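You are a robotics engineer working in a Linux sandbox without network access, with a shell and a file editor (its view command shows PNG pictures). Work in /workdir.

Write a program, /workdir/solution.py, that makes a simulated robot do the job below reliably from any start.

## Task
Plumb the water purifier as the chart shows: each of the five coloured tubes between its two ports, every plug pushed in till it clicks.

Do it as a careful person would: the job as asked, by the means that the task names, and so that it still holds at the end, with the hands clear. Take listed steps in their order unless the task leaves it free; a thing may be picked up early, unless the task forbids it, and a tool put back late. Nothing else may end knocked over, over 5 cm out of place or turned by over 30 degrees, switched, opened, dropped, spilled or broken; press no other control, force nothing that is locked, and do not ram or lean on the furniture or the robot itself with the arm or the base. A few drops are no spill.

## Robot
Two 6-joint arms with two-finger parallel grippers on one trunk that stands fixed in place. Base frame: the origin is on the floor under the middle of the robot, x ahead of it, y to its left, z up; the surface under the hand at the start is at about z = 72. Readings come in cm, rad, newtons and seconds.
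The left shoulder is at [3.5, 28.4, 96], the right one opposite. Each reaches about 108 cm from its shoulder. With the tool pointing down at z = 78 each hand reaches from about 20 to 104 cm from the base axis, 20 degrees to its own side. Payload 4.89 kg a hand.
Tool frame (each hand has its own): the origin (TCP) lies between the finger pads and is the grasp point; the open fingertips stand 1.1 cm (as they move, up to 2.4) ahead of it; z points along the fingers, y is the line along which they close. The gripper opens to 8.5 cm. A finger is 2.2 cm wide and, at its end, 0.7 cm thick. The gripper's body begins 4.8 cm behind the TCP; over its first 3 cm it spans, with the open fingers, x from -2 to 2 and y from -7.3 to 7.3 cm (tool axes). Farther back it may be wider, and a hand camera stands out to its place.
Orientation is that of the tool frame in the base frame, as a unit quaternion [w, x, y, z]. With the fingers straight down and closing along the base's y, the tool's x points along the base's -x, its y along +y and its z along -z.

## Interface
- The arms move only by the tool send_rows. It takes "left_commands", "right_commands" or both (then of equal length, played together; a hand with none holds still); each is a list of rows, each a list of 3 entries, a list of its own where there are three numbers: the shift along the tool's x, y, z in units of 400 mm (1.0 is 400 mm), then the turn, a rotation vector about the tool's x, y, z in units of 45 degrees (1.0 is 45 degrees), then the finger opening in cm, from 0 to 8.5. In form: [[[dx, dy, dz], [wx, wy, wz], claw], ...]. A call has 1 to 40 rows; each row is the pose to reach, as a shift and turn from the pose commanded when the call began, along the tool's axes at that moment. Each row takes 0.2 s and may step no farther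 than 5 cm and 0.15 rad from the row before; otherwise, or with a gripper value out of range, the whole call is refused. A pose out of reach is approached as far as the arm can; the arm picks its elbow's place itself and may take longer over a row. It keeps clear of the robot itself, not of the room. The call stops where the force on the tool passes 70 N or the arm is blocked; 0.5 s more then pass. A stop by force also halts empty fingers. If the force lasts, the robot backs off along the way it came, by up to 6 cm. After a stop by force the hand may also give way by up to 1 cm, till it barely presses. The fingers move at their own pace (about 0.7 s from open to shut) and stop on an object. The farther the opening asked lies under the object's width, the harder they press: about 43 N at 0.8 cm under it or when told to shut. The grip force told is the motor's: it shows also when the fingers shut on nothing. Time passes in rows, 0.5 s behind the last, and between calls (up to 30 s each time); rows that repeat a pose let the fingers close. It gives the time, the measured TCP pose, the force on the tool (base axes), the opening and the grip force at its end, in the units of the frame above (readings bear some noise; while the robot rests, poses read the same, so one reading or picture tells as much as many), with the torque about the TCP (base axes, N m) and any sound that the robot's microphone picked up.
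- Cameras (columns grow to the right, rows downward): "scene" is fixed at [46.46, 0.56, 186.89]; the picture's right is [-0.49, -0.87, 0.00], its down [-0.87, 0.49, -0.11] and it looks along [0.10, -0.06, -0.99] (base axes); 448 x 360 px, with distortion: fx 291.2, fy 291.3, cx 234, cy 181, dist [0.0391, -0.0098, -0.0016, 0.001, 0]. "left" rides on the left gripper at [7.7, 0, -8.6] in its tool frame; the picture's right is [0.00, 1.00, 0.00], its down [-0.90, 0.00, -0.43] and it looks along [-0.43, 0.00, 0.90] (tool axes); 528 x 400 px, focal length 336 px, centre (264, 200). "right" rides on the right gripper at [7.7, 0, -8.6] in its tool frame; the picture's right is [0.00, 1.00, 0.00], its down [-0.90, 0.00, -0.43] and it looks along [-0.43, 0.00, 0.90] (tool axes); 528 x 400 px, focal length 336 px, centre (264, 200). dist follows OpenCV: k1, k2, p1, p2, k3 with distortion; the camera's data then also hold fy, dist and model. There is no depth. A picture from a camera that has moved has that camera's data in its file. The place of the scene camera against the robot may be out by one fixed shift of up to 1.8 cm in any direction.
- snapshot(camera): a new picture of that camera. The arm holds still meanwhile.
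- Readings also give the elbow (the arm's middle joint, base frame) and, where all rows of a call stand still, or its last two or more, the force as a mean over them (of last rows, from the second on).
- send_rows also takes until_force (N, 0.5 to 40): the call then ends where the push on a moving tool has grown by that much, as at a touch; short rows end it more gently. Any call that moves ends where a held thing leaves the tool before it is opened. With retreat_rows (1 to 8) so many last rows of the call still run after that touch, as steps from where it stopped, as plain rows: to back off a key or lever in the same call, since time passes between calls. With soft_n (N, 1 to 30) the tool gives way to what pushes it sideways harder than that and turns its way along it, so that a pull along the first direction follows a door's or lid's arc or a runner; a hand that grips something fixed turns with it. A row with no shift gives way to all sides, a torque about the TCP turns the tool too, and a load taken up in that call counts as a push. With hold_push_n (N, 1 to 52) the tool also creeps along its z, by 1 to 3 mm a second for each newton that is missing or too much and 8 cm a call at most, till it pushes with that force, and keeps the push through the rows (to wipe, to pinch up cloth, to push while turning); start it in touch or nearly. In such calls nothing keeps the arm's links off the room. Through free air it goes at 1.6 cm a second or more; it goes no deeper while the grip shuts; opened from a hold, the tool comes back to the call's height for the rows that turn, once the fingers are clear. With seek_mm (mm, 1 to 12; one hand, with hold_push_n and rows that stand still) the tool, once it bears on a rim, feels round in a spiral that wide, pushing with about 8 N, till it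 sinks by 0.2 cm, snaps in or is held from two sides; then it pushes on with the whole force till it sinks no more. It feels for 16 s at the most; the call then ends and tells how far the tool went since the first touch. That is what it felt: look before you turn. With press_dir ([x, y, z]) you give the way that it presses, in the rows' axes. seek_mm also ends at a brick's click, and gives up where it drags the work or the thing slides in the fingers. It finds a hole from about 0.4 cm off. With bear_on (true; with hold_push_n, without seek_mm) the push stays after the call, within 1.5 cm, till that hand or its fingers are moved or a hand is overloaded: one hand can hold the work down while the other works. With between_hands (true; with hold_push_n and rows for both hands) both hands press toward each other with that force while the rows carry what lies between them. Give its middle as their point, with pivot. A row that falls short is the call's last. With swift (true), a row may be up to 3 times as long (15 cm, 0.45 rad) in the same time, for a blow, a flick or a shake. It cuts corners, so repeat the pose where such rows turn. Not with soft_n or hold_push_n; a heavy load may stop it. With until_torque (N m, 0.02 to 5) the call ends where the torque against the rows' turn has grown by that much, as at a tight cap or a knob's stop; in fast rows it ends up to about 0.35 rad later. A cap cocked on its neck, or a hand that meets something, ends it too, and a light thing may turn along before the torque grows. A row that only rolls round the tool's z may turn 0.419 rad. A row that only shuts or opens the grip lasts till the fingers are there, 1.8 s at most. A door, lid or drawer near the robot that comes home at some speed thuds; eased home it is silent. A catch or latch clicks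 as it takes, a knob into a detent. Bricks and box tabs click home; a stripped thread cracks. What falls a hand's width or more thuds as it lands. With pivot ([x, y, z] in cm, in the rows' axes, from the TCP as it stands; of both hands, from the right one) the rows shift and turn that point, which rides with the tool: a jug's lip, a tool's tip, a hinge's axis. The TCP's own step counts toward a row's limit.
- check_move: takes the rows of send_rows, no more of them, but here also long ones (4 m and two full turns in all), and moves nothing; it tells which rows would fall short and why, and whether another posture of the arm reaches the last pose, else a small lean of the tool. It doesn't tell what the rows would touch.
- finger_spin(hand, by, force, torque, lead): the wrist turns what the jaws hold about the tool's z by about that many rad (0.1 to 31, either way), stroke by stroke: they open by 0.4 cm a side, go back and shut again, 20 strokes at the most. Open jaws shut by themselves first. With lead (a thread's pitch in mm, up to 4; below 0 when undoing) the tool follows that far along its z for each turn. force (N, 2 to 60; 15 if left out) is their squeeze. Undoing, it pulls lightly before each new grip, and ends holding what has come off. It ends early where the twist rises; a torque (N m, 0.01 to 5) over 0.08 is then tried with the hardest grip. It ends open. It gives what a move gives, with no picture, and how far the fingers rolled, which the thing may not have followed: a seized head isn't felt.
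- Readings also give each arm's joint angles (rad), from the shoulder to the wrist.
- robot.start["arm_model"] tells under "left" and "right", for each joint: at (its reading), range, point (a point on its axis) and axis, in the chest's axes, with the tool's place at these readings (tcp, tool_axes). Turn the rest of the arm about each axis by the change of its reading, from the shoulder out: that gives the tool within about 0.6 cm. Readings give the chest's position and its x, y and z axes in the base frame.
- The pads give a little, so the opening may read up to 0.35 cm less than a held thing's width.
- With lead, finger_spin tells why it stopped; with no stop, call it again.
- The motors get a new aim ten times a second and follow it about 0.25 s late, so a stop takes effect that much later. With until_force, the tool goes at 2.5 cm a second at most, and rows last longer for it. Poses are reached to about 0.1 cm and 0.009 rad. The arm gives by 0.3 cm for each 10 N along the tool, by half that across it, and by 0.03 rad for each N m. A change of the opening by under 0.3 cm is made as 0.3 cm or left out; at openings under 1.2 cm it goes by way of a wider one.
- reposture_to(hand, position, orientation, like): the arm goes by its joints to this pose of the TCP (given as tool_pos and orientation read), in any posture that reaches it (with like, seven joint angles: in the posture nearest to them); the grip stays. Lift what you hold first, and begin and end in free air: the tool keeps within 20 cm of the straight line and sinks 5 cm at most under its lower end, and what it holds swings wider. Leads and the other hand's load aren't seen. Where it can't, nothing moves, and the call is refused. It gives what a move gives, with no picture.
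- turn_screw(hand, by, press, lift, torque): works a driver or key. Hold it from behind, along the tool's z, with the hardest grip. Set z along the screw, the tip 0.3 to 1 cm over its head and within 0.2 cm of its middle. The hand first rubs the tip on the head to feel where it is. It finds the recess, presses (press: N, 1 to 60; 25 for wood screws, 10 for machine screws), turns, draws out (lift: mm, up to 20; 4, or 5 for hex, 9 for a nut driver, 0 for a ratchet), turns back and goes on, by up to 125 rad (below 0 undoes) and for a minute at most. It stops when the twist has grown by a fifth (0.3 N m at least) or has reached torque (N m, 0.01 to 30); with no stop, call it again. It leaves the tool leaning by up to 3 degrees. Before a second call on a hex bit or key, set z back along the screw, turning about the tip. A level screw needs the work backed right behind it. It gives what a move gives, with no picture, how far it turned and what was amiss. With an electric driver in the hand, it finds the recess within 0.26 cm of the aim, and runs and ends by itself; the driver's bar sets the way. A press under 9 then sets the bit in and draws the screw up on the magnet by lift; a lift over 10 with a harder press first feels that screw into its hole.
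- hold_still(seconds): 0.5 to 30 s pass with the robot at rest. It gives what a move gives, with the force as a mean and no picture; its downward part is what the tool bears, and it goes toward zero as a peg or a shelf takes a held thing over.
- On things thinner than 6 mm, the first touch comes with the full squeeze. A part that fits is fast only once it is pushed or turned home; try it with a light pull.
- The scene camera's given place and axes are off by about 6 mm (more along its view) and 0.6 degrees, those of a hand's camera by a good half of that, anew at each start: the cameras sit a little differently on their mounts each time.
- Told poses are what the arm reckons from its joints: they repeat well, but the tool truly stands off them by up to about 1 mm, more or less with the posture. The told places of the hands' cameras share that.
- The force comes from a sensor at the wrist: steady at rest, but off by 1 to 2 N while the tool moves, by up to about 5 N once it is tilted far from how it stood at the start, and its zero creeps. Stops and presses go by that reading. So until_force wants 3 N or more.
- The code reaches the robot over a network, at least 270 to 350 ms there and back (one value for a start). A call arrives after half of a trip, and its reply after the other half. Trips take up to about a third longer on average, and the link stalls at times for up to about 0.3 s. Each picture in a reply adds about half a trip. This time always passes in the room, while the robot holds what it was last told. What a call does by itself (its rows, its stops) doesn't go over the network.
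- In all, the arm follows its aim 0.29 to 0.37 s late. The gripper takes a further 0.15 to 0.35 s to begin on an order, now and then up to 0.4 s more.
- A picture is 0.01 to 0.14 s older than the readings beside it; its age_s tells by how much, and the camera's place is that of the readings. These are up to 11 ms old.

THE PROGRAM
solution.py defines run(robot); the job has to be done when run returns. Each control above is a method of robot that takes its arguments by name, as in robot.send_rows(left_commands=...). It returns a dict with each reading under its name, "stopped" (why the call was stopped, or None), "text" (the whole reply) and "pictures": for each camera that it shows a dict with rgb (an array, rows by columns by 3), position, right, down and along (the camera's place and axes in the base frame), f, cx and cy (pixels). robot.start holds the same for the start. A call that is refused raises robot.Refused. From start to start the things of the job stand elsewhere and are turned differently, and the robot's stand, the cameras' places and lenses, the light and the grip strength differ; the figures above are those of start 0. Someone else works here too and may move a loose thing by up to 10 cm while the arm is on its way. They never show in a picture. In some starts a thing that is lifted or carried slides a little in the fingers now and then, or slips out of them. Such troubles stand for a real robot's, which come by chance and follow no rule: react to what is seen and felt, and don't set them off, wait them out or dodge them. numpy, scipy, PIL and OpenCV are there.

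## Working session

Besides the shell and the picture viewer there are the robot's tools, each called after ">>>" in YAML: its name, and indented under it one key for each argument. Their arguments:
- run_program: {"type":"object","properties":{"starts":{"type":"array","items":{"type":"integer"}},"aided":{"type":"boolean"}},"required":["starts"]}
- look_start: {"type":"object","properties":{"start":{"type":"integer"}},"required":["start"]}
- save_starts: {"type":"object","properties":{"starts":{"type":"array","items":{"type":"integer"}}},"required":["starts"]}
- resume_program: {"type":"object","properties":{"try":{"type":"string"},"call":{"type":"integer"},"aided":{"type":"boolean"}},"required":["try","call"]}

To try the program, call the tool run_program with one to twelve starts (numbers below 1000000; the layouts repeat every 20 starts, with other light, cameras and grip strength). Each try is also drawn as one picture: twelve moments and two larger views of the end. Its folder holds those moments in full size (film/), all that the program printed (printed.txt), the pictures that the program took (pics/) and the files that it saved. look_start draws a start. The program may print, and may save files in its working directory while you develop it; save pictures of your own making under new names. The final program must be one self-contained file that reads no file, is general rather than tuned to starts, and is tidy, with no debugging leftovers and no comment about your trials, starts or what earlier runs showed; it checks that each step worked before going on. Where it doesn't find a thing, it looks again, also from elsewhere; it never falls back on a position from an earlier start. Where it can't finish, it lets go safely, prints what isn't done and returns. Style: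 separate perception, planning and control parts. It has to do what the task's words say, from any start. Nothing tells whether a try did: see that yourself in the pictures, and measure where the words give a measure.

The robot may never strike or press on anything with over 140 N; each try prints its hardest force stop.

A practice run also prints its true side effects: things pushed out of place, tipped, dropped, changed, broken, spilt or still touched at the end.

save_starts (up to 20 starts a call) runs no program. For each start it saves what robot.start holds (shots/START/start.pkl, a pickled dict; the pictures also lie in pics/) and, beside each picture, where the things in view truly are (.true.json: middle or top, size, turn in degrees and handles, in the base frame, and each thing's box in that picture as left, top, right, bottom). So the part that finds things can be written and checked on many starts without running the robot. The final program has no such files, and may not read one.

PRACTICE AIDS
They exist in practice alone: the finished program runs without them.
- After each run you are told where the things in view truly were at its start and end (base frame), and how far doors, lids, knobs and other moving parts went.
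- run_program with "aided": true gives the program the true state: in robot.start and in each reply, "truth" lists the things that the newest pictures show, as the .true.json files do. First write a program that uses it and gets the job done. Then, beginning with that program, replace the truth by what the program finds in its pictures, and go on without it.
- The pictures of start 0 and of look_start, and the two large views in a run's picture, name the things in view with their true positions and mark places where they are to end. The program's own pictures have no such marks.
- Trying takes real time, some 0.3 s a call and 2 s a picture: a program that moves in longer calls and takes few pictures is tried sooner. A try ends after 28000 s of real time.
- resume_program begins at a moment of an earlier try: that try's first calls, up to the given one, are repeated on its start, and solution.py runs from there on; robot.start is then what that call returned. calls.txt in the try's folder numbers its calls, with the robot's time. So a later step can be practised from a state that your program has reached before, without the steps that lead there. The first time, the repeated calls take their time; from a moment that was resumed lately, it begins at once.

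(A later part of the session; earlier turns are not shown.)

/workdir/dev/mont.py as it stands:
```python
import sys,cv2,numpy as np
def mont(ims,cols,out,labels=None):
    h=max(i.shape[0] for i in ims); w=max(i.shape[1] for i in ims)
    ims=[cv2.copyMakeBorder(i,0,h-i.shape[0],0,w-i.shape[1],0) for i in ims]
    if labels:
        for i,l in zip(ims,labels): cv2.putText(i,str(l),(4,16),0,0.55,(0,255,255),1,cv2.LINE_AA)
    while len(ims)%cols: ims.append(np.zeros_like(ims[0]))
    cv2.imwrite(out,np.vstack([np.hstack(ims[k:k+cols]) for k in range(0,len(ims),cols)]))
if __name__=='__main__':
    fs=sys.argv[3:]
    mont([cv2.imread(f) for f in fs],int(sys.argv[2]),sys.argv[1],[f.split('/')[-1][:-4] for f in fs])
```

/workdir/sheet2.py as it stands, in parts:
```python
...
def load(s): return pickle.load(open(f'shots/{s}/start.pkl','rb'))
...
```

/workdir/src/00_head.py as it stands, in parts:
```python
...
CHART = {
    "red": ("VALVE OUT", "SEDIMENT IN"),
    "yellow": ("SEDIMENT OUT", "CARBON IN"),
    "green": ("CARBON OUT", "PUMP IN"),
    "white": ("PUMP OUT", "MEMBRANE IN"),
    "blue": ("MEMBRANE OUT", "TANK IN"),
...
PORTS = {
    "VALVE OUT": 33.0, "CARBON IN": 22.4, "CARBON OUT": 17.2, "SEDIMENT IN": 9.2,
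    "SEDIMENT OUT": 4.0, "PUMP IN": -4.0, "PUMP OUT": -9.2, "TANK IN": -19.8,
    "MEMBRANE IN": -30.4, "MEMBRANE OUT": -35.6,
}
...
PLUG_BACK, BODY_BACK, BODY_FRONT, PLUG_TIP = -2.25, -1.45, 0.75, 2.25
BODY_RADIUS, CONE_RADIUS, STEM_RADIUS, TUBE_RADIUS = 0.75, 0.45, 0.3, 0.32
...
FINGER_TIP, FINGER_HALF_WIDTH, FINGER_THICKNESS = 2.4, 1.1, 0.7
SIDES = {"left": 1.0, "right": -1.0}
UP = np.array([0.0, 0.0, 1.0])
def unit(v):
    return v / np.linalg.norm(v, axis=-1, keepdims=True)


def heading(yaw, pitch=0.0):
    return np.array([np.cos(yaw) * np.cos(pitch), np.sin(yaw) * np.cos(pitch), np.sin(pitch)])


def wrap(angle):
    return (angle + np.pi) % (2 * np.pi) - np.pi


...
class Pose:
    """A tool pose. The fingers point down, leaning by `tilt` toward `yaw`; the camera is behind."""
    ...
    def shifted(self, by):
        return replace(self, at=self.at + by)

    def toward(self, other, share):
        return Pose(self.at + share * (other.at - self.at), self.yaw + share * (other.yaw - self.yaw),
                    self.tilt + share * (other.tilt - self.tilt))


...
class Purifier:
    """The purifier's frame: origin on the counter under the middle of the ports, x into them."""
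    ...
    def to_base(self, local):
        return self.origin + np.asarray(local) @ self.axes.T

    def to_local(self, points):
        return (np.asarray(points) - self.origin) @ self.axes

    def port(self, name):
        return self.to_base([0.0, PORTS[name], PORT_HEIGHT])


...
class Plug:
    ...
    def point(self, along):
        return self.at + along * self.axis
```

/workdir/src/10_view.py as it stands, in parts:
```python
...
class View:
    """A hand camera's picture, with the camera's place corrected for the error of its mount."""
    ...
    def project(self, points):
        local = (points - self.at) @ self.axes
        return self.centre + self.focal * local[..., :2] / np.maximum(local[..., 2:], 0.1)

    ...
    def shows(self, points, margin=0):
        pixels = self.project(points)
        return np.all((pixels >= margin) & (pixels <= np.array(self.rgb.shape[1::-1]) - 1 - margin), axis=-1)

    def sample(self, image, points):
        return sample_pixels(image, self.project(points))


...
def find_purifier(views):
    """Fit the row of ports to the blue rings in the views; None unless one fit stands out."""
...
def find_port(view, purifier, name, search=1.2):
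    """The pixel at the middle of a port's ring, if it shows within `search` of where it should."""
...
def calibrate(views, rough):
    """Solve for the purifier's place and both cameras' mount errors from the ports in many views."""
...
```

```bash
cd /workdir; cat > src/30_reach.py <<'E'
# ======================================================================================
# Planning
# ======================================================================================

class Reach:
    """What one arm can reach, from the lengths of its links."""

    def __init__(self, start, side):
        model = start["arm_model"][side]
        points, axes = np.array(model["point"]), np.array(model["axis"])
        tool_z = np.array(model["tool_axes"])[:, 2]
        self.base = start["chest position"] + np.array(start["chest axes"]).T @ points[0]
        self.hand = (np.array(model["tcp"]) - points[5]) @ tool_z
        wrist = model["tcp"] - self.hand * tool_z
        self.offset = (wrist - points[0]) @ axes[1]
        self.wrist_link = np.linalg.norm(np.cross(wrist - points[4], axes[4]))
        self.length = sum(np.linalg.norm(np.cross(points[b] - points[a], axes[1])) for a, b in ((1, 3), (3, 4)))
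        self.roll_limit = model["range"][6][1]

    def slack(self, pose):
        """How far the pose lies within reach (cm); below zero where it is not reached."""
        tool_z = pose.axes[:, 2]
        wrist = pose.at - self.hand * tool_z - self.base
        distance = np.hypot(*wrist[:2])
        if distance < 28:
            return -1.0
        swing = np.arctan2(wrist[1], wrist[0]) - np.arcsin(self.offset / distance)
        if abs(pose.yaw - swing) > self.roll_limit - 0.15:
            return -1.0
        normal = heading(swing + np.pi / 2)
        forearm_end = wrist - self.offset * normal - self.wrist_link * unit(np.cross(tool_z, normal))
        return self.length - np.linalg.norm(forearm_end)


E
cat > src/50_arms.py <<'E'
# ======================================================================================
# Control
# ======================================================================================

class Arms:
    """Moves the two hands between poses and keeps their latest readings."""

    def __init__(self, robot):
        self.robot = robot
        self.reply = robot.start
        self.opening = {side: 8.5 for side in SIDES}
        self.mounts = {side: np.zeros(6) for side in SIDES}
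        self.poses, self.aims = {}, {}
        for side in SIDES:
            self.poses[side] = Pose(np.zeros(3))
            self.resume_from_reading(side)

    def measured(self, side):
        w, x, y, z = self.reply[f"{side}_orientation"]
        return np.array(self.reply[f"{side}_tool_pos"], float), Rotation.from_quat([x, y, z, w]).as_matrix()

    def force(self, side):
        return np.array(self.reply[f"{side}_wrist_force"], float)

    def width(self, side):
        return self.reply[f"{side}_grip_width"]

    def resume_from_reading(self, side):
        at, axes = self.aims[side] = self.measured(side)
        known = self.poses[side].yaw
        yaw = known + wrap(np.arctan2(-axes[0, 1], axes[1, 1]) - known)
        self.poses[side] = Pose(at, yaw, np.arcsin(axes[:, 2] @ heading(yaw)))

    def row(self, side, pose):
        at, axes = self.aims[side]
        turn = Rotation.from_matrix(axes.T @ pose.axes).as_rotvec()
        return [(axes.T @ (pose.at - at) / 40).tolist(), (turn / (np.pi / 4)).tolist(), float(self.opening[side])]

    def follow(self, paths, **options):
        """Play one list of poses for each hand named; False if the robot stopped early."""
        count = max(len(path) for path in paths.values())
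        for first in range(0, count, MAX_ROWS):
            parts = {side: (path + path[-1:] * count)[first:min(first + MAX_ROWS, count)] for side, path in paths.items()}
            rows = {f"{side}_commands": [self.row(side, pose) for pose in part] for side, part in parts.items()}
            self.reply = self.robot.send_rows(**rows, **options)
            if self.reply["stopped"]:
                for side in paths:
                    self.resume_from_reading(side)
                return False
            for side, part in parts.items():
                self.poses[side] = part[-1]
                self.aims[side] = part[-1].at, part[-1].axes
        return True

    def path(self, side, goals, step):
        poses, last = [], self.poses[side]
        for goal in goals:
            turn = np.hypot(goal.yaw - last.yaw, goal.tilt - last.tilt)
            count = int(np.ceil(max(np.linalg.norm(goal.at - last.at) / step, turn / 0.12, 1)))
            poses += [last.toward(goal, (k + 1) / count) for k in range(count)]
            last = goal
        return poses + [last]

    def move(self, side, *goals, step=4.0, **options):
        return self.follow({side: self.path(side, goals, step)}, **options)

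    def move_both(self, goals):
        return self.follow({side: self.path(side, [goal], 4.0) for side, goal in goals.items()})

    def grip(self, side, opening):
        self.opening[side] = opening
        self.follow({side: [self.poses[side]]})

    def look(self, side):
        return View(side, self.robot.snapshot(camera=side)["pictures"][side], self.mounts[side])


E
sed -i 's/^SIDES = /MAX_ROWS = 40\nSIDES = /' src/00_head.py
cat > dev/hook.py <<'E'


# ---- dev hooks
import pickle as _pk, time as _tm, traceback as _tb
np.set_printoptions(precision=2, suppress=True, linewidth=200)
class _Spy:
    def __init__(s, robot):
        s.r = robot; s.start = robot.start; s.Refused = robot.Refused; s.log = []; s.n = 0; s.truth = robot.start.get('truth'); s.last = robot.start; s.t = 0
    def __getattr__(s, name):
        f = getattr(s.r, name)
        def call(**kw):
            r = f(**kw); s.n += 1
            s.truth = r.get('truth', s.truth)
            if 'left_tool_pos' in r: s.last = r; s.t = r['time_s']
            if name == 'snapshot':
                c = kw['camera']; p = dict(r['pictures'][c]); p['rgb'] = cv2.imencode('.png', p['rgb'])[1]
                import sys
                fr = sys._getframe(1); names = []
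                while fr: names.append(fr.f_code.co_name); fr = fr.f_back
                s.log.append(dict(n=s.n, side=c, pic=p, truth=r.get('truth'), tag=[x for x in names[:5] if x not in ('look', '<listcomp>', '<dictcomp>')][:3], last={k: v for k, v in s.last.items() if k not in ('text', 'truth', 'pictures', 'arm_model')}, mounts=dict(_JOB[0].arms.mounts) if _JOB else None, purifier=(lambda q: q and (q.origin, q.yaw))(getattr(_JOB[0], 'purifier', None)) if _JOB else None))
            if r.get('stopped') and 'as much as was asked' not in r['stopped']: print(f'[{s.n}] STOP', r['stopped'][:200])
            if r.get('heard') and r['heard'] != 'snap': print(f'[{s.n}] heard', r['heard'])
            for k in r:
                if 'short' in k: print(f'[{s.n}]', k, r[k])
            return r
        return call
_JOB = []; _SPY = []
def dbg(*a): print(f'[{_SPY[0].n} {_SPY[0].t:.0f}s]', *a)
_run = run
_init = Job.__init__
def _i(self, *a, **k):
    _init(self, *a, **k); _JOB.append(self)
Job.__init__ = _i
def run(robot):
    s = _Spy(robot); _SPY.append(s); t = _tm.time()
    try: _run(s)
    finally:
        _pk.dump(s.log, open('log.pkl', 'wb')); print('real %.0f s, cpu %.0f s' % (_tm.time() - t, _tm.process_time()))
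E
cat > dev/aided.py <<'E'
def pinch_depth(tilt): return FINGER_TIP - (BODY_RADIUS - 0.08 - FINGER_HALF_WIDTH * np.sin(tilt)) / np.cos(tilt)
def pose_for(point, yaw, tilt):
    p = Pose(point, yaw, tilt); return p.shifted(-pinch_depth(tilt) * p.axes[:, 2])
GRIP_AT = -0.8
class Job:
    def __init__(self, robot):
        self.robot = robot; self.arms = Arms(robot); self.reach = {s: Reach(robot.start, s) for s in SIDES}
    def survey(self):
        A = self.arms
        A.move_both({s: Pose(np.array([50, 22 * k, 98.]), 0, 0.4) for s, k in SIDES.items()})
        views = [A.look(s) for s in SIDES]
        p = find_purifier(views); dbg(p)
        for (x, y, z, yaw, tilt) in [(-16, 22, 18, 0, .6), (-9, 24, 15, .55, .3), (-9, 24, 15, -.55, .3), (-8, 20, 14, 0, 0), (-9, 20, 12, 0, .65)]:
            A.move_both({s: Pose(p.to_base([x, y * k, z]), yaw * k, tilt) for s, k in SIDES.items()})
            views += [A.look(s) for s in SIDES]
        self.purifier, A.mounts = calibrate(views, p); dbg(self.purifier, A.mounts)
    def overview(self):
        A = self.arms
        A.opening = {s: 8.5 for s in SIDES}
        A.move_both({s: Pose(self.purifier.to_base([-28, 24 * k, 27]), 0, 0.) for s, k in SIDES.items()})
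        [A.look(s) for s in SIDES]
    def truth(self):
        self.robot.snapshot(camera='scene')
        T = self.robot.truth; out = []
        for t in T:
            if 'plug' in t['name']:
                c = t['name'].split()[0]; at = np.array(t['centre']); yaw = np.radians(t['yaw'] + 90)
                tube = [x for x in T if x['name'] == c + ' tube']
                if tube:
                    co = np.array(tube[0]['corners']); e = co[np.argmin(abs(np.linalg.norm(co - at, axis=1) - 2.2))]
                    if abs(np.linalg.norm(e - at) - 2.2) < 0.5 and (at - e) @ heading(yaw) < 0: yaw += np.pi
                out.append(Plug(c, at, wrap(yaw)))
        return out
    def do(self, colour, free):
        A, P = self.arms, self.purifier
        plugs = [p for p in self.truth() if p.colour == colour and p.at[2] < 75.5]
        opts = []
        for pl in plugs:
            for name in free:
                for side in SIDES:
                    for tilt in (0.17, 0.26, 0.35):
                        g = pose_for(np.r_[pl.point(GRIP_AT)[:2], max(pl.at[2], P.origin[2] + .75)], pl.yaw, tilt)
                        e = pose_for(P.port(name) + (GRIP_AT - BODY_FRONT) * P.axes[:, 0], P.yaw, tilt)
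                        sl = min(self.reach[side].slack(g), self.reach[side].slack(g.shifted(7 * UP)), self.reach[side].slack(e))
                        other = [q for q in free if q != name]; op = [q for q in plugs if q is not pl]
                        cost = np.linalg.norm(g.at - e.at) + 30 * tilt - min(sl, 12) + (100 if sl < 1.5 else 0)
                        if other and op and (PORTS[name] - PORTS[other[0]]) * (pl.at[1] - op[0].at[1]) < 0: cost += 40
                        if other and op: cost -= 2 * abs(P.port(name)[1] - op[0].at[1]) * 0
                        opts.append((cost, sl, pl, name, side, g, e))
        if not opts: dbg('no plug', colour); return
        cost, sl, pl, name, side, g, e = min(opts, key=lambda o: o[0])
        dbg(colour, name, side, 'slack %.1f' % sl, 'tilt', g.tilt, pl.at, 'yaw %.0f' % np.degrees(pl.yaw))
        if sl < 0.5: return
        o = 'left' if side == 'right' else 'right'
        A.opening[side] = 4.0
        A.move_both({side: g.shifted(12 * UP), o: Pose(np.array([45, 52 * SIDES[o], 100.]))})
        A.move(side, g.shifted(6 * UP)); A.look(side)
        A.opening[side] = 2.4
        A.move(side, g.shifted(1.5 * UP)); A.look(side)
        ok = A.move(side, g, step=0.5, until_force=8); A.look(side)
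        A.grip(side, 0); dbg('   grip', ok, A.width(side), A.reply[side + '_grip_force'], A.force(side), A.measured(side)[0] - g.at)
        A.look(side)
        up = A.poses[side].shifted(6 * UP); ax = P.axes[:, 0]
        pre = e.shifted(-3.0 * ax)
        far = pre.shifted(-4 * ax + 2.3 * UP)
        if P.to_local(up.at)[0] > -6: up2 = up.shifted((-6 - P.to_local(up.at)[0]) * ax)
        else: up2 = up
        A.move(side, up, step=2); A.look(side)
        A.move(side, up2, far, pre, step=2.5)
        v = A.look(side); px = find_port(v, P, name)
        T = min([q for q in self.truth() if q.colour == colour], key=lambda q: np.linalg.norm(q.at - pre.at))
        at, ax3 = A.measured(side)
        want = P.port(name) - 3.75 * ax
        dbg('   pre', 'port px err', None if px is None else px - v.project(P.port(name)), 'plug err', T.at - want, 'yaw %.0f' % np.degrees(T.yaw), 'pose err', at - pre.at, A.width(side), A.force(side))
        if np.linalg.norm(T.at - want) > 2: dbg('   LOST'); A.grip(side, 3); A.move(side, pre.shifted(12 * UP - 3 * ax)); return
        if np.linalg.norm(T.at - want) > 0.25: e = e.shifted(want - T.at)
        A.move(side, e.shifted(-1.6 * ax), step=0.7)
        log = []; done = False
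        for k in range(9):
            A.move(side, e.shifted((-0.7 + 0.3 * k) * ax), step=0.3)
            log.append('%.2f:%.0f' % ((A.measured(side)[0] - e.at) @ ax, -A.force(side) @ ax))
            if 'snap' in (A.reply.get('heard') or ''): done = True; break
            if -A.force(side) @ ax > 35: break
        dbg('   push', done, ' '.join(log), A.force(side))
        here = replace(e, at=A.measured(side)[0])
        A.move(side, here); A.grip(side, 2.6); A.look(side)
        A.move(side, here.shifted(5 * UP - 1.5 * ax), step=1.5); A.look(side)
        A.move(side, here.shifted(14 * UP - 6 * ax))
        if done: free.remove(name)
def run(robot):
    J = Job(robot); J.survey(); J.overview()
    for colour in ['white', 'yellow', 'blue', 'red', 'green']:
        free = list(CHART[colour])
        for k in range(3):
            if free: J.do(colour, free); J.overview()
        if free: print('NOT DONE', colour, free)
E
cat src/00_head.py src/10_view.py src/30_reach.py src/50_arms.py dev/aided.py dev/hook.py > solution.py
python3 - <<'E'
import pickle
exec(open('solution.py').read())
d=pickle.load(open('shots/0/start.pkl','rb'))
for s in SIDES:
    r=Reach(d,s); print(vars(r)); print([r.slack(Pose(np.array([x,-35.65,78.5]))) for x in (90,95,99.8)])
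E
```

```text
{'base': array([ 5.96, 41.99, 96.  ]), 'hand': np.float64(24.166239000000004), 'offset': np.float64(-13.375950080941962), 'wrist_link': np.float64(10.102819745656628), 'length': np.float64(81.69887843345609), 'roll_limit': 3.05433}
[np.float64(-22.04197044058536), np.float64(-25.780604471317858), np.float64(-29.45527150576639)]
{'base': array([  6.  , -42.01,  96.  ]), 'hand': np.float64(24.230757), 'offset': np.float64(13.400735964389511), 'wrist_link': np.float64(9.947189079024627), 'length': np.float64(81.70119516444439), 'roll_limit': 3.05433}
[np.float64(8.16891738012987), np.float64(3.14155469071261), np.float64(-1.6821896354080934)]
```

>>> run_program:
  starts: [0,1]
  aided: true

```text
start 0: the program crashed; ended at 399 s after 301 calls; force stops 1, the hardest at 84 N; side effects: none; picture: runs/007_start0/film.png
truly, at the start (base frame, cm): red tube middle [56.4, 10.2, 72.6]; red plug middle [65.4, 18.6, 72.7], turned -69.0 degrees; red plug middle [67.5, 11.7, 72.8], turned -55.0 degrees; yellow tube middle [50.1, -22.0, 72.4]; yellow plug middle [59.6, -14.0, 72.7], turned -74.0 degrees; yellow plug middle [62.4, -24.0, 72.7], turned -74.0 degrees; green tube middle [53.3, 31.8, 72.4]; green plug middle [65.3, 34.9, 72.7], turned -100.0 degrees; green plug middle [63.5, 24.7, 72.7], turned -100.0 degrees; white tube middle [59.3, -31.0, 72.4]; white plug middle [70.8, -25.3, 72.7], turned -92.0 degrees; white plug middle [70.4, -35.7, 72.7], turned -92.0 degrees; blue tube middle [58.4, 0.7, 72.6]; blue plug middle [70.0, 2.9, 72.7], turned -105.0 degrees; blue plug middle [68.9, -6.0, 72.7], turned -100.0 degrees
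truly, at the end (base frame, cm): red tube middle [56.7, -19.9, 73.8]; red plug middle [60.8, -10.7, 74.3], turned 7.0 degrees; yellow tube middle [60.7, -6.3, 74.5]; yellow plug middle [73.7, -0.8, 76.5], turned -90.0 degrees; yellow plug middle [69.3, -12.6, 76.7], turned -85.0 degrees; green tube middle [63.2, 8.9, 73.5]; white tube middle [64.7, -21.6, 75.2]; white plug middle [73.7, -14.0, 76.5], turned -90.0 degrees; white plug middle [73.7, -35.1, 76.5], turned -91.0 degrees; blue tube middle [62.9, -31.5, 75.4]; blue plug middle [73.7, -24.6, 76.5], turned -91.0 degrees; blue plug middle [73.7, -40.3, 76.5], turned -91.0 degrees
4.5 tilt 0.17 [ 61.1 -10.8  74.2] yaw 89
[206 270s]    grip True 0.0 33.0 [ 0.2 -0.2  1. ] [-0.08  0.47  0.14]
[208] STOP stopped in row 3 (right hand): the held thing left the tool; the commanded pose is now the measured one
[212 276s]    pre port px err None plug err [ -9.93 -15.85  -2.55] yaw 92 pose err [-0.02 -0.05 -0.06] 0.0 [-0.5 -0.4  0.5]
[212 276s]    LOST
[218 284s] red SEDIMENT IN right slack 14.5 tilt 0.17 [ 60.9 -11.3  73.9] yaw 92
[226 298s]    grip True 0.0 33.3 [ 0.5 -0.8  2.1] [-0.02 -0.02  0.07]
[228] STOP stopped in row 3 (right hand): the held thing left the tool; the commanded pose is now the measured one
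[232 305s]    pre port px err None plug err [-10.13 -15.15  -2.75] yaw 98 pose err [ 0.01 -0.04 -0.03] 0.0 [-0.7 -0.7  0.1]
[232 305s]    LOST
[238 313s] red SEDIMENT IN right slack 14.5 tilt 0.17 [ 60.7 -10.6  73.7] yaw 98
[246 326s]    grip True 1.34 42.9 [ 1.5 -0.6  2.4] [0.05 0.   0.09]
[248] STOP stopped in row 4 (right hand): the held thing left the tool; the commanded pose is now the measured one
[252 334s]    pre port px err None plug err [-10.03 -15.25  -2.15] yaw 97 pose err [-0.02 -0.09  0.01] 0.0 [-0.4 -0.3  0.4]
[252 334s]    LOST
NOT DONE red ['VALVE OUT', 'SEDIMENT IN']
[258 342s] green CARBON OUT left slack 23.5 tilt 0.17 [65.3 34.9 72.7] yaw -10
[266 354s]    grip False 1.47 43.3 [-0.2  1.3  0.7] [-0.01  0.02  0.03]
[272 360s]    pre port px err [-0.01  1.17] plug err [-0.07 -0.05 -0.05] yaw 0 pose err [-0.01  0.03 -0.06] 1.47 [-0.8  1.4  0. ]
[277 370s]    push True -0.76:5 -0.63:9 -0.52:14 -0.09:11 [-11.2   1.6   4.4]
[287 380s] green PUMP IN left slack 12.1 tilt 0.17 [72.7 12.6 72.7] yaw 40
[295 391s]    grip False 0.0 32.7 [-12.6  -0.1  20.3] [ 0.01 -0.37  4.52]
[297] STOP stopped in row 3 (left hand): the held thing left the tool; the commanded pose is now the measured one
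real 754 s, cpu 4 s
Traceback (most recent call last):
  File "solution.py", line 496, in run
    try: _run(s)
         ~~~~^^^
  File "solution.py", line 459, in run
    if free: J.do(colour, free); J.overview()
             ~~~~^^^^^^^^^^^^^^
  File "solution.py", line 435, in do
    T = min([q for q in self.truth() if q.colour == colour], key=lambda q: np.linalg.norm(q.at - pre.at))
ValueError: min() iterable argument is empty

start 1: the program ran to its end; ended at 456 s after 329 calls; force stops 0; side effects: none; picture: runs/007_start1/film.png
truly, at the start (base frame, cm): red tube middle [69.9, 19.8, 72.4]; red plug middle [81.1, 25.1, 72.7], turned -90.0 degrees; red plug middle [81.2, 14.7, 72.7], turned -90.0 degrees; yellow tube middle [73.0, 6.1, 72.6]; yellow plug middle [87.0, 4.0, 72.7], turned -119.0 degrees; yellow plug middle [74.6, -7.2, 72.8], turned -147.0 degrees; green tube middle [71.9, 41.3, 72.4]; green plug middle [82.7, 47.3, 72.7], turned -86.0 degrees; green plug middle [83.5, 37.0, 72.7], turned -85.0 degrees; white tube middle [71.1, -21.8, 72.4]; white plug middle [83.2, -19.3, 72.7], turned -103.0 degrees; white plug middle [80.8, -29.5, 72.7], turned -103.0 degrees; blue tube middle [70.9, 8.2, 72.4]; blue plug middle [82.8, 10.4, 72.7], turned -104.0 degrees; blue plug middle [81.1, 3.3, 72.7], turned -89.0 degrees
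truly, at the end (base frame, cm): red tube middle [79.7, 23.9, 75.0]; red plug middle [88.7, 38.0, 76.5], turned -89.0 degrees; red plug middle [88.7, 14.4, 76.5], turned -89.0 degrees; yellow tube middle [77.1, 12.3, 73.4]; yellow plug middle [87.4, 13.4, 72.7], turned -111.0 degrees; yellow plug middle [88.6, 9.2, 76.5], turned -90.0 degrees; green tube middle [79.8, 14.9, 75.3]; green plug middle [88.7, 22.4, 76.5], turned -91.0 degrees; green plug middle [88.6, 1.2, 76.5], turned -91.0 degrees; white tube middle [78.6, -14.6, 74.6]; white plug middle [88.7, -4.0, 76.5], turned -90.0 degrees; white plug middle [88.7, -25.2, 76.5], turned -90.0 degrees; blue tube middle [77.9, -22.5, 74.7]; blue plug middle [88.7, -14.6, 76.5], turned -90.0 degrees; blue plug middle [88.7, -30.4, 76.5], turned -90.0 degrees
66s]    LOST
[132 174s] yellow CARBON IN left slack 9.0 tilt 0.17 [87.   6.7 72.7] yaw -31
[140 188s]    grip False 0.0 30.5 [-0.2  0.8  0.7] [-0.03 -0.29  1.42]
[146 195s]    pre port px err None plug err [  2.88 -18.31  -0.01] yaw 0 pose err [ 0.17  0.25 -0.19] 0.0 [-0.8  0.4  0.1]
[146 195s]    LOST
NOT DONE yellow ['CARBON IN']
[152 203s] blue MEMBRANE OUT right slack 8.7 tilt 0.17 [81.2  3.2 72.8] yaw -4
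[160 216s]    grip True 1.47 38.6 [0.7 0.  1.2] [-0.21  0.14 -0.08]
[166 224s]    pre port px err [-0.07  0.34] plug err [0.16 0.19 0.09] yaw 0 pose err [-0.03  0.15 -0.09] 1.47 [-0.2 -0.9  0.8]
[173 236s]    push True -0.97:6 -0.68:7 -0.51:12 -0.45:19 -0.16:19 0.06:22 [-22.4   0.9   7.2]
[183 248s] blue TANK IN right slack 10.3 tilt 0.17 [71.9 -8.9 72.8] yaw 73
[191 261s]    grip True 1.47 38.7 [-0.3 -0.7  1.2] [-0.1   0.11 -0.08]
[197 268s]    pre port px err [0.17 0.35] plug err [-0.23  0.09 -0.11] yaw 0 pose err [-0.13  0.14 -0.1 ] 1.47 [-0.2 -0.2  0.5]
[202 278s]    push True -0.85:4 -0.70:9 -0.55:14 -0.18:10 [-10.4  -1.7   2.2]
[212 288s] red SEDIMENT IN left slack 10.2 tilt 0.17 [81.6 18.6 72.8] yaw 8
[220 302s]    grip True 1.47 38.7 [-0.5  0.5  1.2] [ 0.17  0.23 -0.11]
[226 307s]    pre port px err [1.54 0.81] plug err [-0.02  0.19 -0.11] yaw 0 pose err [ 0.13  0.23 -0.17] 1.47 [-0.7  0.5  0. ]
[232 318s]    push True -0.75:9 -0.38:7 -0.24:12 0.09:12 0.26:16 [-15.6  -0.4   6.4]
[242 330s] red VALVE OUT left slack 15.0 tilt 0.17 [83.4 27.6 72.8] yaw 20
[250 344s]    grip True 1.47 38.9 [-0.7  0.4  3.5] [ 0.18  0.24 -0.1 ]
[256 349s]    pre port px err [-2.28  0.86] plug err [-0.02  0.29 -0.11] yaw 0 pose err [ 0.17  0.24 -0.19] 1.47 [-0.7  0.5  0. ]
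[262 360s]    push True -0.74:10 -0.43:8 -0.29:16 -0.20:20 0.25:17 [-17.   -1.3   4.5]
[272 372s] green CARBON OUT left slack 12.6 tilt 0.17 [82.7 47.3 72.7] yaw 4
[280 386s]    grip True 1.47 38.5 [-1.6  0.3  4.2] [ 0.23  0.27 -0.01]
[286 393s]    pre port px err [0.84 0.9 ] plug err [-0.02  0.19 -0.11] yaw 0 pose err [ 0.24  0.19 -0.18] 1.47 [-0.9  0.8  0.1]
[291 402s]    push True -0.56:4 -0.32:7 -0.16:11 0.21:10 [-10.2  -1.6   5.1]
[301 414s] green PUMP IN left slack 4.8 tilt 0.17 [85.5 18.6 72.8] yaw 7
[309 427s]    grip True 1.47 39.2 [-0.5  1.1  3.3] [ 0.26  0.24 -0.09]
[315 434s]    pre port px err [1.54 0.87] plug err [-0.03  0.29 -0.11] yaw 0 pose err [ 0.28  0.29 -0.19] 1.47 [-0.7  1.7  0.3]
[320 443s]    push True -0.49:5 -0.35:9 -0.21:15 0.14:14 [-14.1   7.    3.8]
real 736 s, cpu 5 s
```

```bash
cd /workdir; for d in $(ls -d runs/* | tail -2); do cut -c1-220 $d/printed.txt; done
```

```text
[3 2s] Purifier(origin=array([74.35, -4.89, 72.  ]), yaw=np.float64(0.0))
[18 19s] Purifier(origin=array([74.54, -4.67, 72.  ]), yaw=np.float64(-0.004660304283739559)) {'left': array([ 0.02,  0.05, -0.47,  0.  ,  0.  ,  0.01]), 'right': array([ 0.27,  0.02, -0.07, -0.  , -0.  ,  0.01])}
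[22 23s] white MEMBRANE IN right slack 29.9 tilt 0.17 [ 70.4 -35.7  72.7] yaw -2
[30 35s]    grip True 1.47 43.3 [-0.6 -0.4  0.1] [-0.03 -0.03  0.01]
[36 40s]    pre port px err [-0.65  0.29] plug err [-0.05 -0.05 -0.05] yaw 0 pose err [-0.04 -0.01 -0.07] 1.47 [-1.  -0.4  0.1]
[42 51s]    push True -0.90:7 -0.53:7 -0.42:11 -0.27:17 0.12:16 [-15.7  -1.5   4.2]
[52 62s] white PUMP OUT right slack 24.1 tilt 0.17 [ 71.4 -24.6  72.8] yaw 4
[60 74s]    grip True 1.47 42.6 [-1.1 -0.4  0.5] [ 0.09 -0.01  0.04]
[66 79s]    pre port px err [-0.86 -1.62] plug err [-0.05 -0.15 -0.15] yaw 0 pose err [ 0.03 -0.07 -0.04] 1.47 [-0.5 -0.7  0.3]
[72 90s]    push True -0.75:5 -0.52:7 -0.39:13 -0.13:15 0.12:16 [-16.3  -3.1   4.5]
[82 100s] yellow SEDIMENT OUT right slack 17.5 tilt 0.17 [ 62.4 -24.   72.8] yaw 15
[90 114s]    grip True 1.47 42.8 [-0.5  0.1 -0.1] [ 0.07  0.03 -0.05]
[94] STOP stopped in row 11 (right hand): the force on the tool passed its limit at 84 N (the readings are from after the stop); the commanded pose is now the measured one
[96 120s]    pre port px err None plug err [-3.41 -8.25  1.85] yaw 3 pose err [-3.41 -7.97  1.81] 1.47 [  2.7 -20.9  -1.1]
[96 120s]    LOST
[102 129s] yellow SEDIMENT OUT left slack 16.9 tilt 0.17 [65.5 -6.4 72.7] yaw 2
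[110 142s]    grip False 1.47 43.0 [0.  1.5 3.1] [-0.06 -0.06  0.59]
[116 147s]    pre port px err [-0.05  2.41] plug err [ 0.09 -0.05 -0.65] yaw -1 pose err [-0.06  0.08 -0.12] 1.47 [-0.3  0.7  0.3]
[121 157s]    push True -0.79:4 -0.64:9 -0.51:13 -0.17:11 [-10.8   1.4   2.4]
[131 167s] no plug yellow
NOT DONE yellow ['CARBON IN']
[135 170s] blue TANK IN right slack 17.3 tilt 0.17 [70.   2.9 72.8] yaw -15
[143 183s]    grip True 1.47 43.0 [-0.2 -0.6  0.5] [-0.12  0.51  0.32]
[149 190s]    pre port px err [ 0.56 -0.59] plug err [ 0.    0.35 -0.65] yaw 0 pose err [-0.26  0.37 -0.25] 1.47 [-0.8 -0.1 -0.4]
[155 201s]    push True -1.14:7 -0.81:5 -0.69:10 -0.37:13 -0.14:14 [-14.2  -1.7   2.7]
[165 212s] blue MEMBRANE OUT right slack 30.3 tilt 0.17 [ 66.1 -36.2  72.8] yaw -30
[173 224s]    grip True 1.47 42.3 [-2.1 -1.8  6. ] [-0.35  0.48 -0.17]
[179 230s]    pre port px err [0.17 0.69] plug err [ 0.28  0.35 -0.35] yaw -1 pose err [-0.36  0.43 -0.51] 1.47 [-0.3 -0.1 -0.5]
[188 245s]    push True -1.21:9 -0.88:6 -0.76:13 -0.65:18 -0.54:24 -0.40:29 -0.15:31 0.32:26 [-26.   -3.6   3.5]
[198 256s] red SEDIMENT IN right slack 14.5 tilt 0.17 [ 61.1 -10.8  74.2] yaw 89
[206 270s]    grip True 0.0 33.0 [ 0.2 -0.2  1. ] [-0.08  0.47  0.14]
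[208] STOP stopped in row 3 (right hand): the held thing left the tool; the commanded pose is now the measured one
[212 276s]    pre port px err None plug err [ -9.93 -15.85  -2.55] yaw 92 pose err [-0.02 -0.05 -0.06] 0.0 [-0.5 -0.4  0.5]
[212 276s]    LOST
[218 284s] red SEDIMENT IN right slack 14.5 tilt 0.17 [ 60.9 -11.3  73.9] yaw 92
[226 298s]    grip True 0.0 33.3 [ 0.5 -0.8  2.1] [-0.02 -0.02  0.07]
[228] STOP stopped in row 3 (right hand): the held thing left the tool; the commanded pose is now the measured one
[232 305s]    pre port px err None plug err [-10.13 -15.15  -2.75] yaw 98 pose err [ 0.01 -0.04 -0.03] 0.0 [-0.7 -0.7  0.1]
[232 305s]    LOST
[238 313s] red SEDIMENT IN right slack 14.5 tilt 0.17 [ 60.7 -10.6  73.7] yaw 98
[246 326s]    grip True 1.34 42.9 [ 1.5 -0.6  2.4] [0.05 0.   0.09]
[248] STOP stopped in row 4 (right hand): the held thing left the tool; the commanded pose is now the measured one
[252 334s]    pre port px err None plug err [-10.03 -15.25  -2.15] yaw 97 pose err [-0.02 -0.09  0.01] 0.0 [-0.4 -0.3  0.4]
[252 334s]    LOST
NOT DONE red ['VALVE OUT', 'SEDIMENT IN']
[258 342s] green CARBON OUT left slack 23.5 tilt 0.17 [65.3 34.9 72.7] yaw -10
[266 354s]    grip False 1.47 43.3 [-0.2  1.3  0.7] [-0.01  0.02  0.03]
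[272 360s]    pre port px err [-0.01  1.17] plug err [-0.07 -0.05 -0.05] yaw 0 pose err [-0.01  0.03 -0.06] 1.47 [-0.8  1.4  0. ]
[277 370s]    push True -0.76:5 -0.63:9 -0.52:14 -0.09:11 [-11.2   1.6   4.4]
[287 380s] green PUMP IN left slack 12.1 tilt 0.17 [72.7 12.6 72.7] yaw 40
[295 391s]    grip False 0.0 32.7 [-12.6  -0.1  20.3] [ 0.01 -0.37  4.52]
[297] STOP stopped in row 3 (left hand): the held thing left the tool; the commanded pose is now the measured one
real 754 s, cpu 4 s
Traceback (most recent call last):
  File "solution.py", line 496, in run
    try: _run(s)
         ~~~~^^^
  File "solution.py", line 459, in run
    if free: J.do(colour, free); J.overview()
             ~~~~^^^^^^^^^^^^^^
  File "solution.py", line 435, in do
    T = min([q for q in self.truth() if q.colour == colour], key=lambda q: np.linalg.norm(q.at - pre.at))
ValueError: min() iterable argument is empty
[3 2s] Purifier(origin=array([89.08,  5.24, 72.  ]), yaw=np.float64(-0.017453292519943295))
[18 20s] Purifier(origin=array([89.48,  5.11, 71.96]), yaw=np.float64(0.00024746096943158245)) {'left': array([-0.04, -0.13,  0.19, -0.  ,  0.  ,  0.  ]), 'right': array([ 0.07,  0.4 , -0.44, -0.  ,  0.  , -0.  ])}
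[22 24s] white MEMBRANE IN right slack 13.3 tilt 0.17 [ 80.8 -29.5  72.7] yaw -13
[30 37s]    grip True 1.47 38.9 [ 0.2 -0.1  1.3] [-0.04  0.02 -0.01]
[36 42s]    pre port px err [-0.29 -0.42] plug err [-0.03 -0.01 -0.01] yaw 0 pose err [-0.04 -0.01 -0.07] 1.47 [ 0.  -0.1  0.5]
[42 53s]    push True -0.86:4 -0.68:8 -0.54:15 -0.22:15 0.01:16 [-16.4   1.3   5.1]
[52 64s] white PUMP OUT right slack 6.2 tilt 0.17 [ 86.3 -15.9  72.8] yaw 1
[60 77s]    grip True 1.47 38.5 [ 0.2 -0.2  0.9] [-0.04 -0.02 -0.05]
[66 82s]    pre port px err [0.06 0.07] plug err [ 0.07 -0.01 -0.01] yaw 0 pose err [-0.01 -0.02 -0.04] 1.47 [-0.2 -0.6  0.1]
[72 94s]    push True -0.85:5 -0.67:9 -0.58:15 -0.45:23 -0.04:19 [-18.7  -1.5   5.4]
[82 105s] yellow SEDIMENT OUT left slack 8.3 tilt 0.17 [74.6 -7.2 72.8] yaw -57
[90 118s]    grip True 1.47 38.6 [-0.7  0.2  0.4] [ 0.04 -0.01 -0.01]
[96 125s]    pre port px err [0.66 1.04] plug err [-0.03 -0.01 -0.01] yaw 0 pose err [-0.04 -0.   -0.03] 1.47 [-0.7  0.4  0.2]
[102 135s]    push True -0.78:6 -0.61:10 -0.49:15 -0.39:23 -0.00:19 [-18.7   4.9   6. ]
[112 147s] yellow CARBON IN left slack 9.1 tilt 0.17 [86.4  5.7 72.8] yaw -37
[120 160s]    grip False 0.0 28.7 [-2.   1.9  8.7] [-0.   -0.12  1.28]
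[122] STOP stopped in row 3 (left hand): the held thing left the tool; the commanded pose is now the measured one
[126 166s]    pre port px err None plug err [  2.98 -18.31   0.09] yaw 0 pose err [0.03 0.04 0.01] 0.0 [-0.9  0.5  0.1]
[126 166s]    LOST
[132 174s] yellow CARBON IN left slack 9.0 tilt 0.17 [87.   6.7 72.7] yaw -31
[140 188s]    grip False 0.0 30.5 [-0.2  0.8  0.7] [-0.03 -0.29  1.42]
[146 195s]    pre port px err None plug err [  2.88 -18.31  -0.01] yaw 0 pose err [ 0.17  0.25 -0.19] 0.0 [-0.8  0.4  0.1]
[146 195s]    LOST
NOT DONE yellow ['CARBON IN']
[152 203s] blue MEMBRANE OUT right slack 8.7 tilt 0.17 [81.2  3.2 72.8] yaw -4
[160 216s]    grip True 1.47 38.6 [0.7 0.  1.2] [-0.21  0.14 -0.08]
[166 224s]    pre port px err [-0.07  0.34] plug err [0.16 0.19 0.09] yaw 0 pose err [-0.03  0.15 -0.09] 1.47 [-0.2 -0.9  0.8]
[173 236s]    push True -0.97:6 -0.68:7 -0.51:12 -0.45:19 -0.16:19 0.06:22 [-22.4   0.9   7.2]
[183 248s] blue TANK IN right slack 10.3 tilt 0.17 [71.9 -8.9 72.8] yaw 73
[191 261s]    grip True 1.47 38.7 [-0.3 -0.7  1.2] [-0.1   0.11 -0.08]
[197 268s]    pre port px err [0.17 0.35] plug err [-0.23  0.09 -0.11] yaw 0 pose err [-0.13  0.14 -0.1 ] 1.47 [-0.2 -0.2  0.5]
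[202 278s]    push True -0.85:4 -0.70:9 -0.55:14 -0.18:10 [-10.4  -1.7   2.2]
[212 288s] red SEDIMENT IN left slack 10.2 tilt 0.17 [81.6 18.6 72.8] yaw 8
[220 302s]    grip True 1.47 38.7 [-0.5  0.5  1.2] [ 0.17  0.23 -0.11]
[226 307s]    pre port px err [1.54 0.81] plug err [-0.02  0.19 -0.11] yaw 0 pose err [ 0.13  0.23 -0.17] 1.47 [-0.7  0.5  0. ]
[232 318s]    push True -0.75:9 -0.38:7 -0.24:12 0.09:12 0.26:16 [-15.6  -0.4   6.4]
[242 330s] red VALVE OUT left slack 15.0 tilt 0.17 [83.4 27.6 72.8] yaw 20
[250 344s]    grip True 1.47 38.9 [-0.7  0.4  3.5] [ 0.18  0.24 -0.1 ]
[256 349s]    pre port px err [-2.28  0.86] plug err [-0.02  0.29 -0.11] yaw 0 pose err [ 0.17  0.24 -0.19] 1.47 [-0.7  0.5  0. ]
[262 360s]    push True -0.74:10 -0.43:8 -0.29:16 -0.20:20 0.25:17 [-17.   -1.3   4.5]
[272 372s] green CARBON OUT left slack 12.6 tilt 0.17 [82.7 47.3 72.7] yaw 4
[280 386s]    grip True 1.47 38.5 [-1.6  0.3  4.2] [ 0.23  0.27 -0.01]
[286 393s]    pre port px err [0.84 0.9 ] plug err [-0.02  0.19 -0.11] yaw 0 pose err [ 0.24  0.19 -0.18] 1.47 [-0.9  0.8  0.1]
[291 402s]    push True -0.56:4 -0.32:7 -0.16:11 0.21:10 [-10.2  -1.6   5.1]
[301 414s] green PUMP IN left slack 4.8 tilt 0.17 [85.5 18.6 72.8] yaw 7
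[309 427s]    grip True 1.47 39.2 [-0.5  1.1  3.3] [ 0.26  0.24 -0.09]
[315 434s]    pre port px err [1.54 0.87] plug err [-0.03  0.29 -0.11] yaw 0 pose err [ 0.28  0.29 -0.19] 1.47 [-0.7  1.7  0.3]
[320 443s]    push True -0.49:5 -0.35:9 -0.21:15 0.14:14 [-14.1   7.    3.8]
real 736 s, cpu 5 s
```

```bash
cd /workdir; cat > dev/util.py <<'E'
import pickle,glob,sys,os
import numpy as np,cv2
sys.path.insert(0,'/workdir/dev')
from mont import mont
def load(d):
    L=pickle.load(open(d+'/log.pkl','rb'))
    for e in L: e['pic']['rgb']=cv2.imdecode(e['pic']['rgb'],1)
    return L
def topdown(views,P,res=0.12,x0=-36,x1=4,y0=-52,y1=52):
    xs=np.arange(x1,x0,-res); ys=np.arange(y1,y0,-res)
    Y,X=np.meshgrid(ys,xs); pts=P.to_base(np.dstack([X,Y,0*X+0.5]))
    out=np.zeros(X.shape+(3,),np.float32); best=np.full(X.shape,1e9)
    for v in views:
        d=np.linalg.norm(pts-v.at,axis=2)+1e9*~v.shows(pts)
        m=d<best; out[m]=v.sample(v.rgb,pts)[m]; best=np.minimum(best,d)
    return np.clip(out[...,::-1]*270,0,255).astype(np.uint8)
E
cat > dev/ov.py <<'E'
import sys; sys.path.insert(0,'dev')
from util import *
exec(open('src/00_head.py').read()+open('src/10_view.py').read())
d=sys.argv[1]; L=load(d)
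O=[e for e in L if 'overview' in e['tag']]
ims=[];lab=[]
for a,b in zip(O[::2],O[1::2]):
    P=Purifier(*a['purifier'])
    ims.append(topdown([View(e['side'],e['pic'],e['mounts'][e['side']]) for e in (a,b)],P,0.17,x0=-32)); lab.append(a['n'])
mont(ims[:15],3,sys.argv[2],lab)
E
python3 dev/ov.py runs/007_start0 v/m.png; python3 dev/ov.py runs/007_start1 v/m2.png
```

```text
(no output)
```

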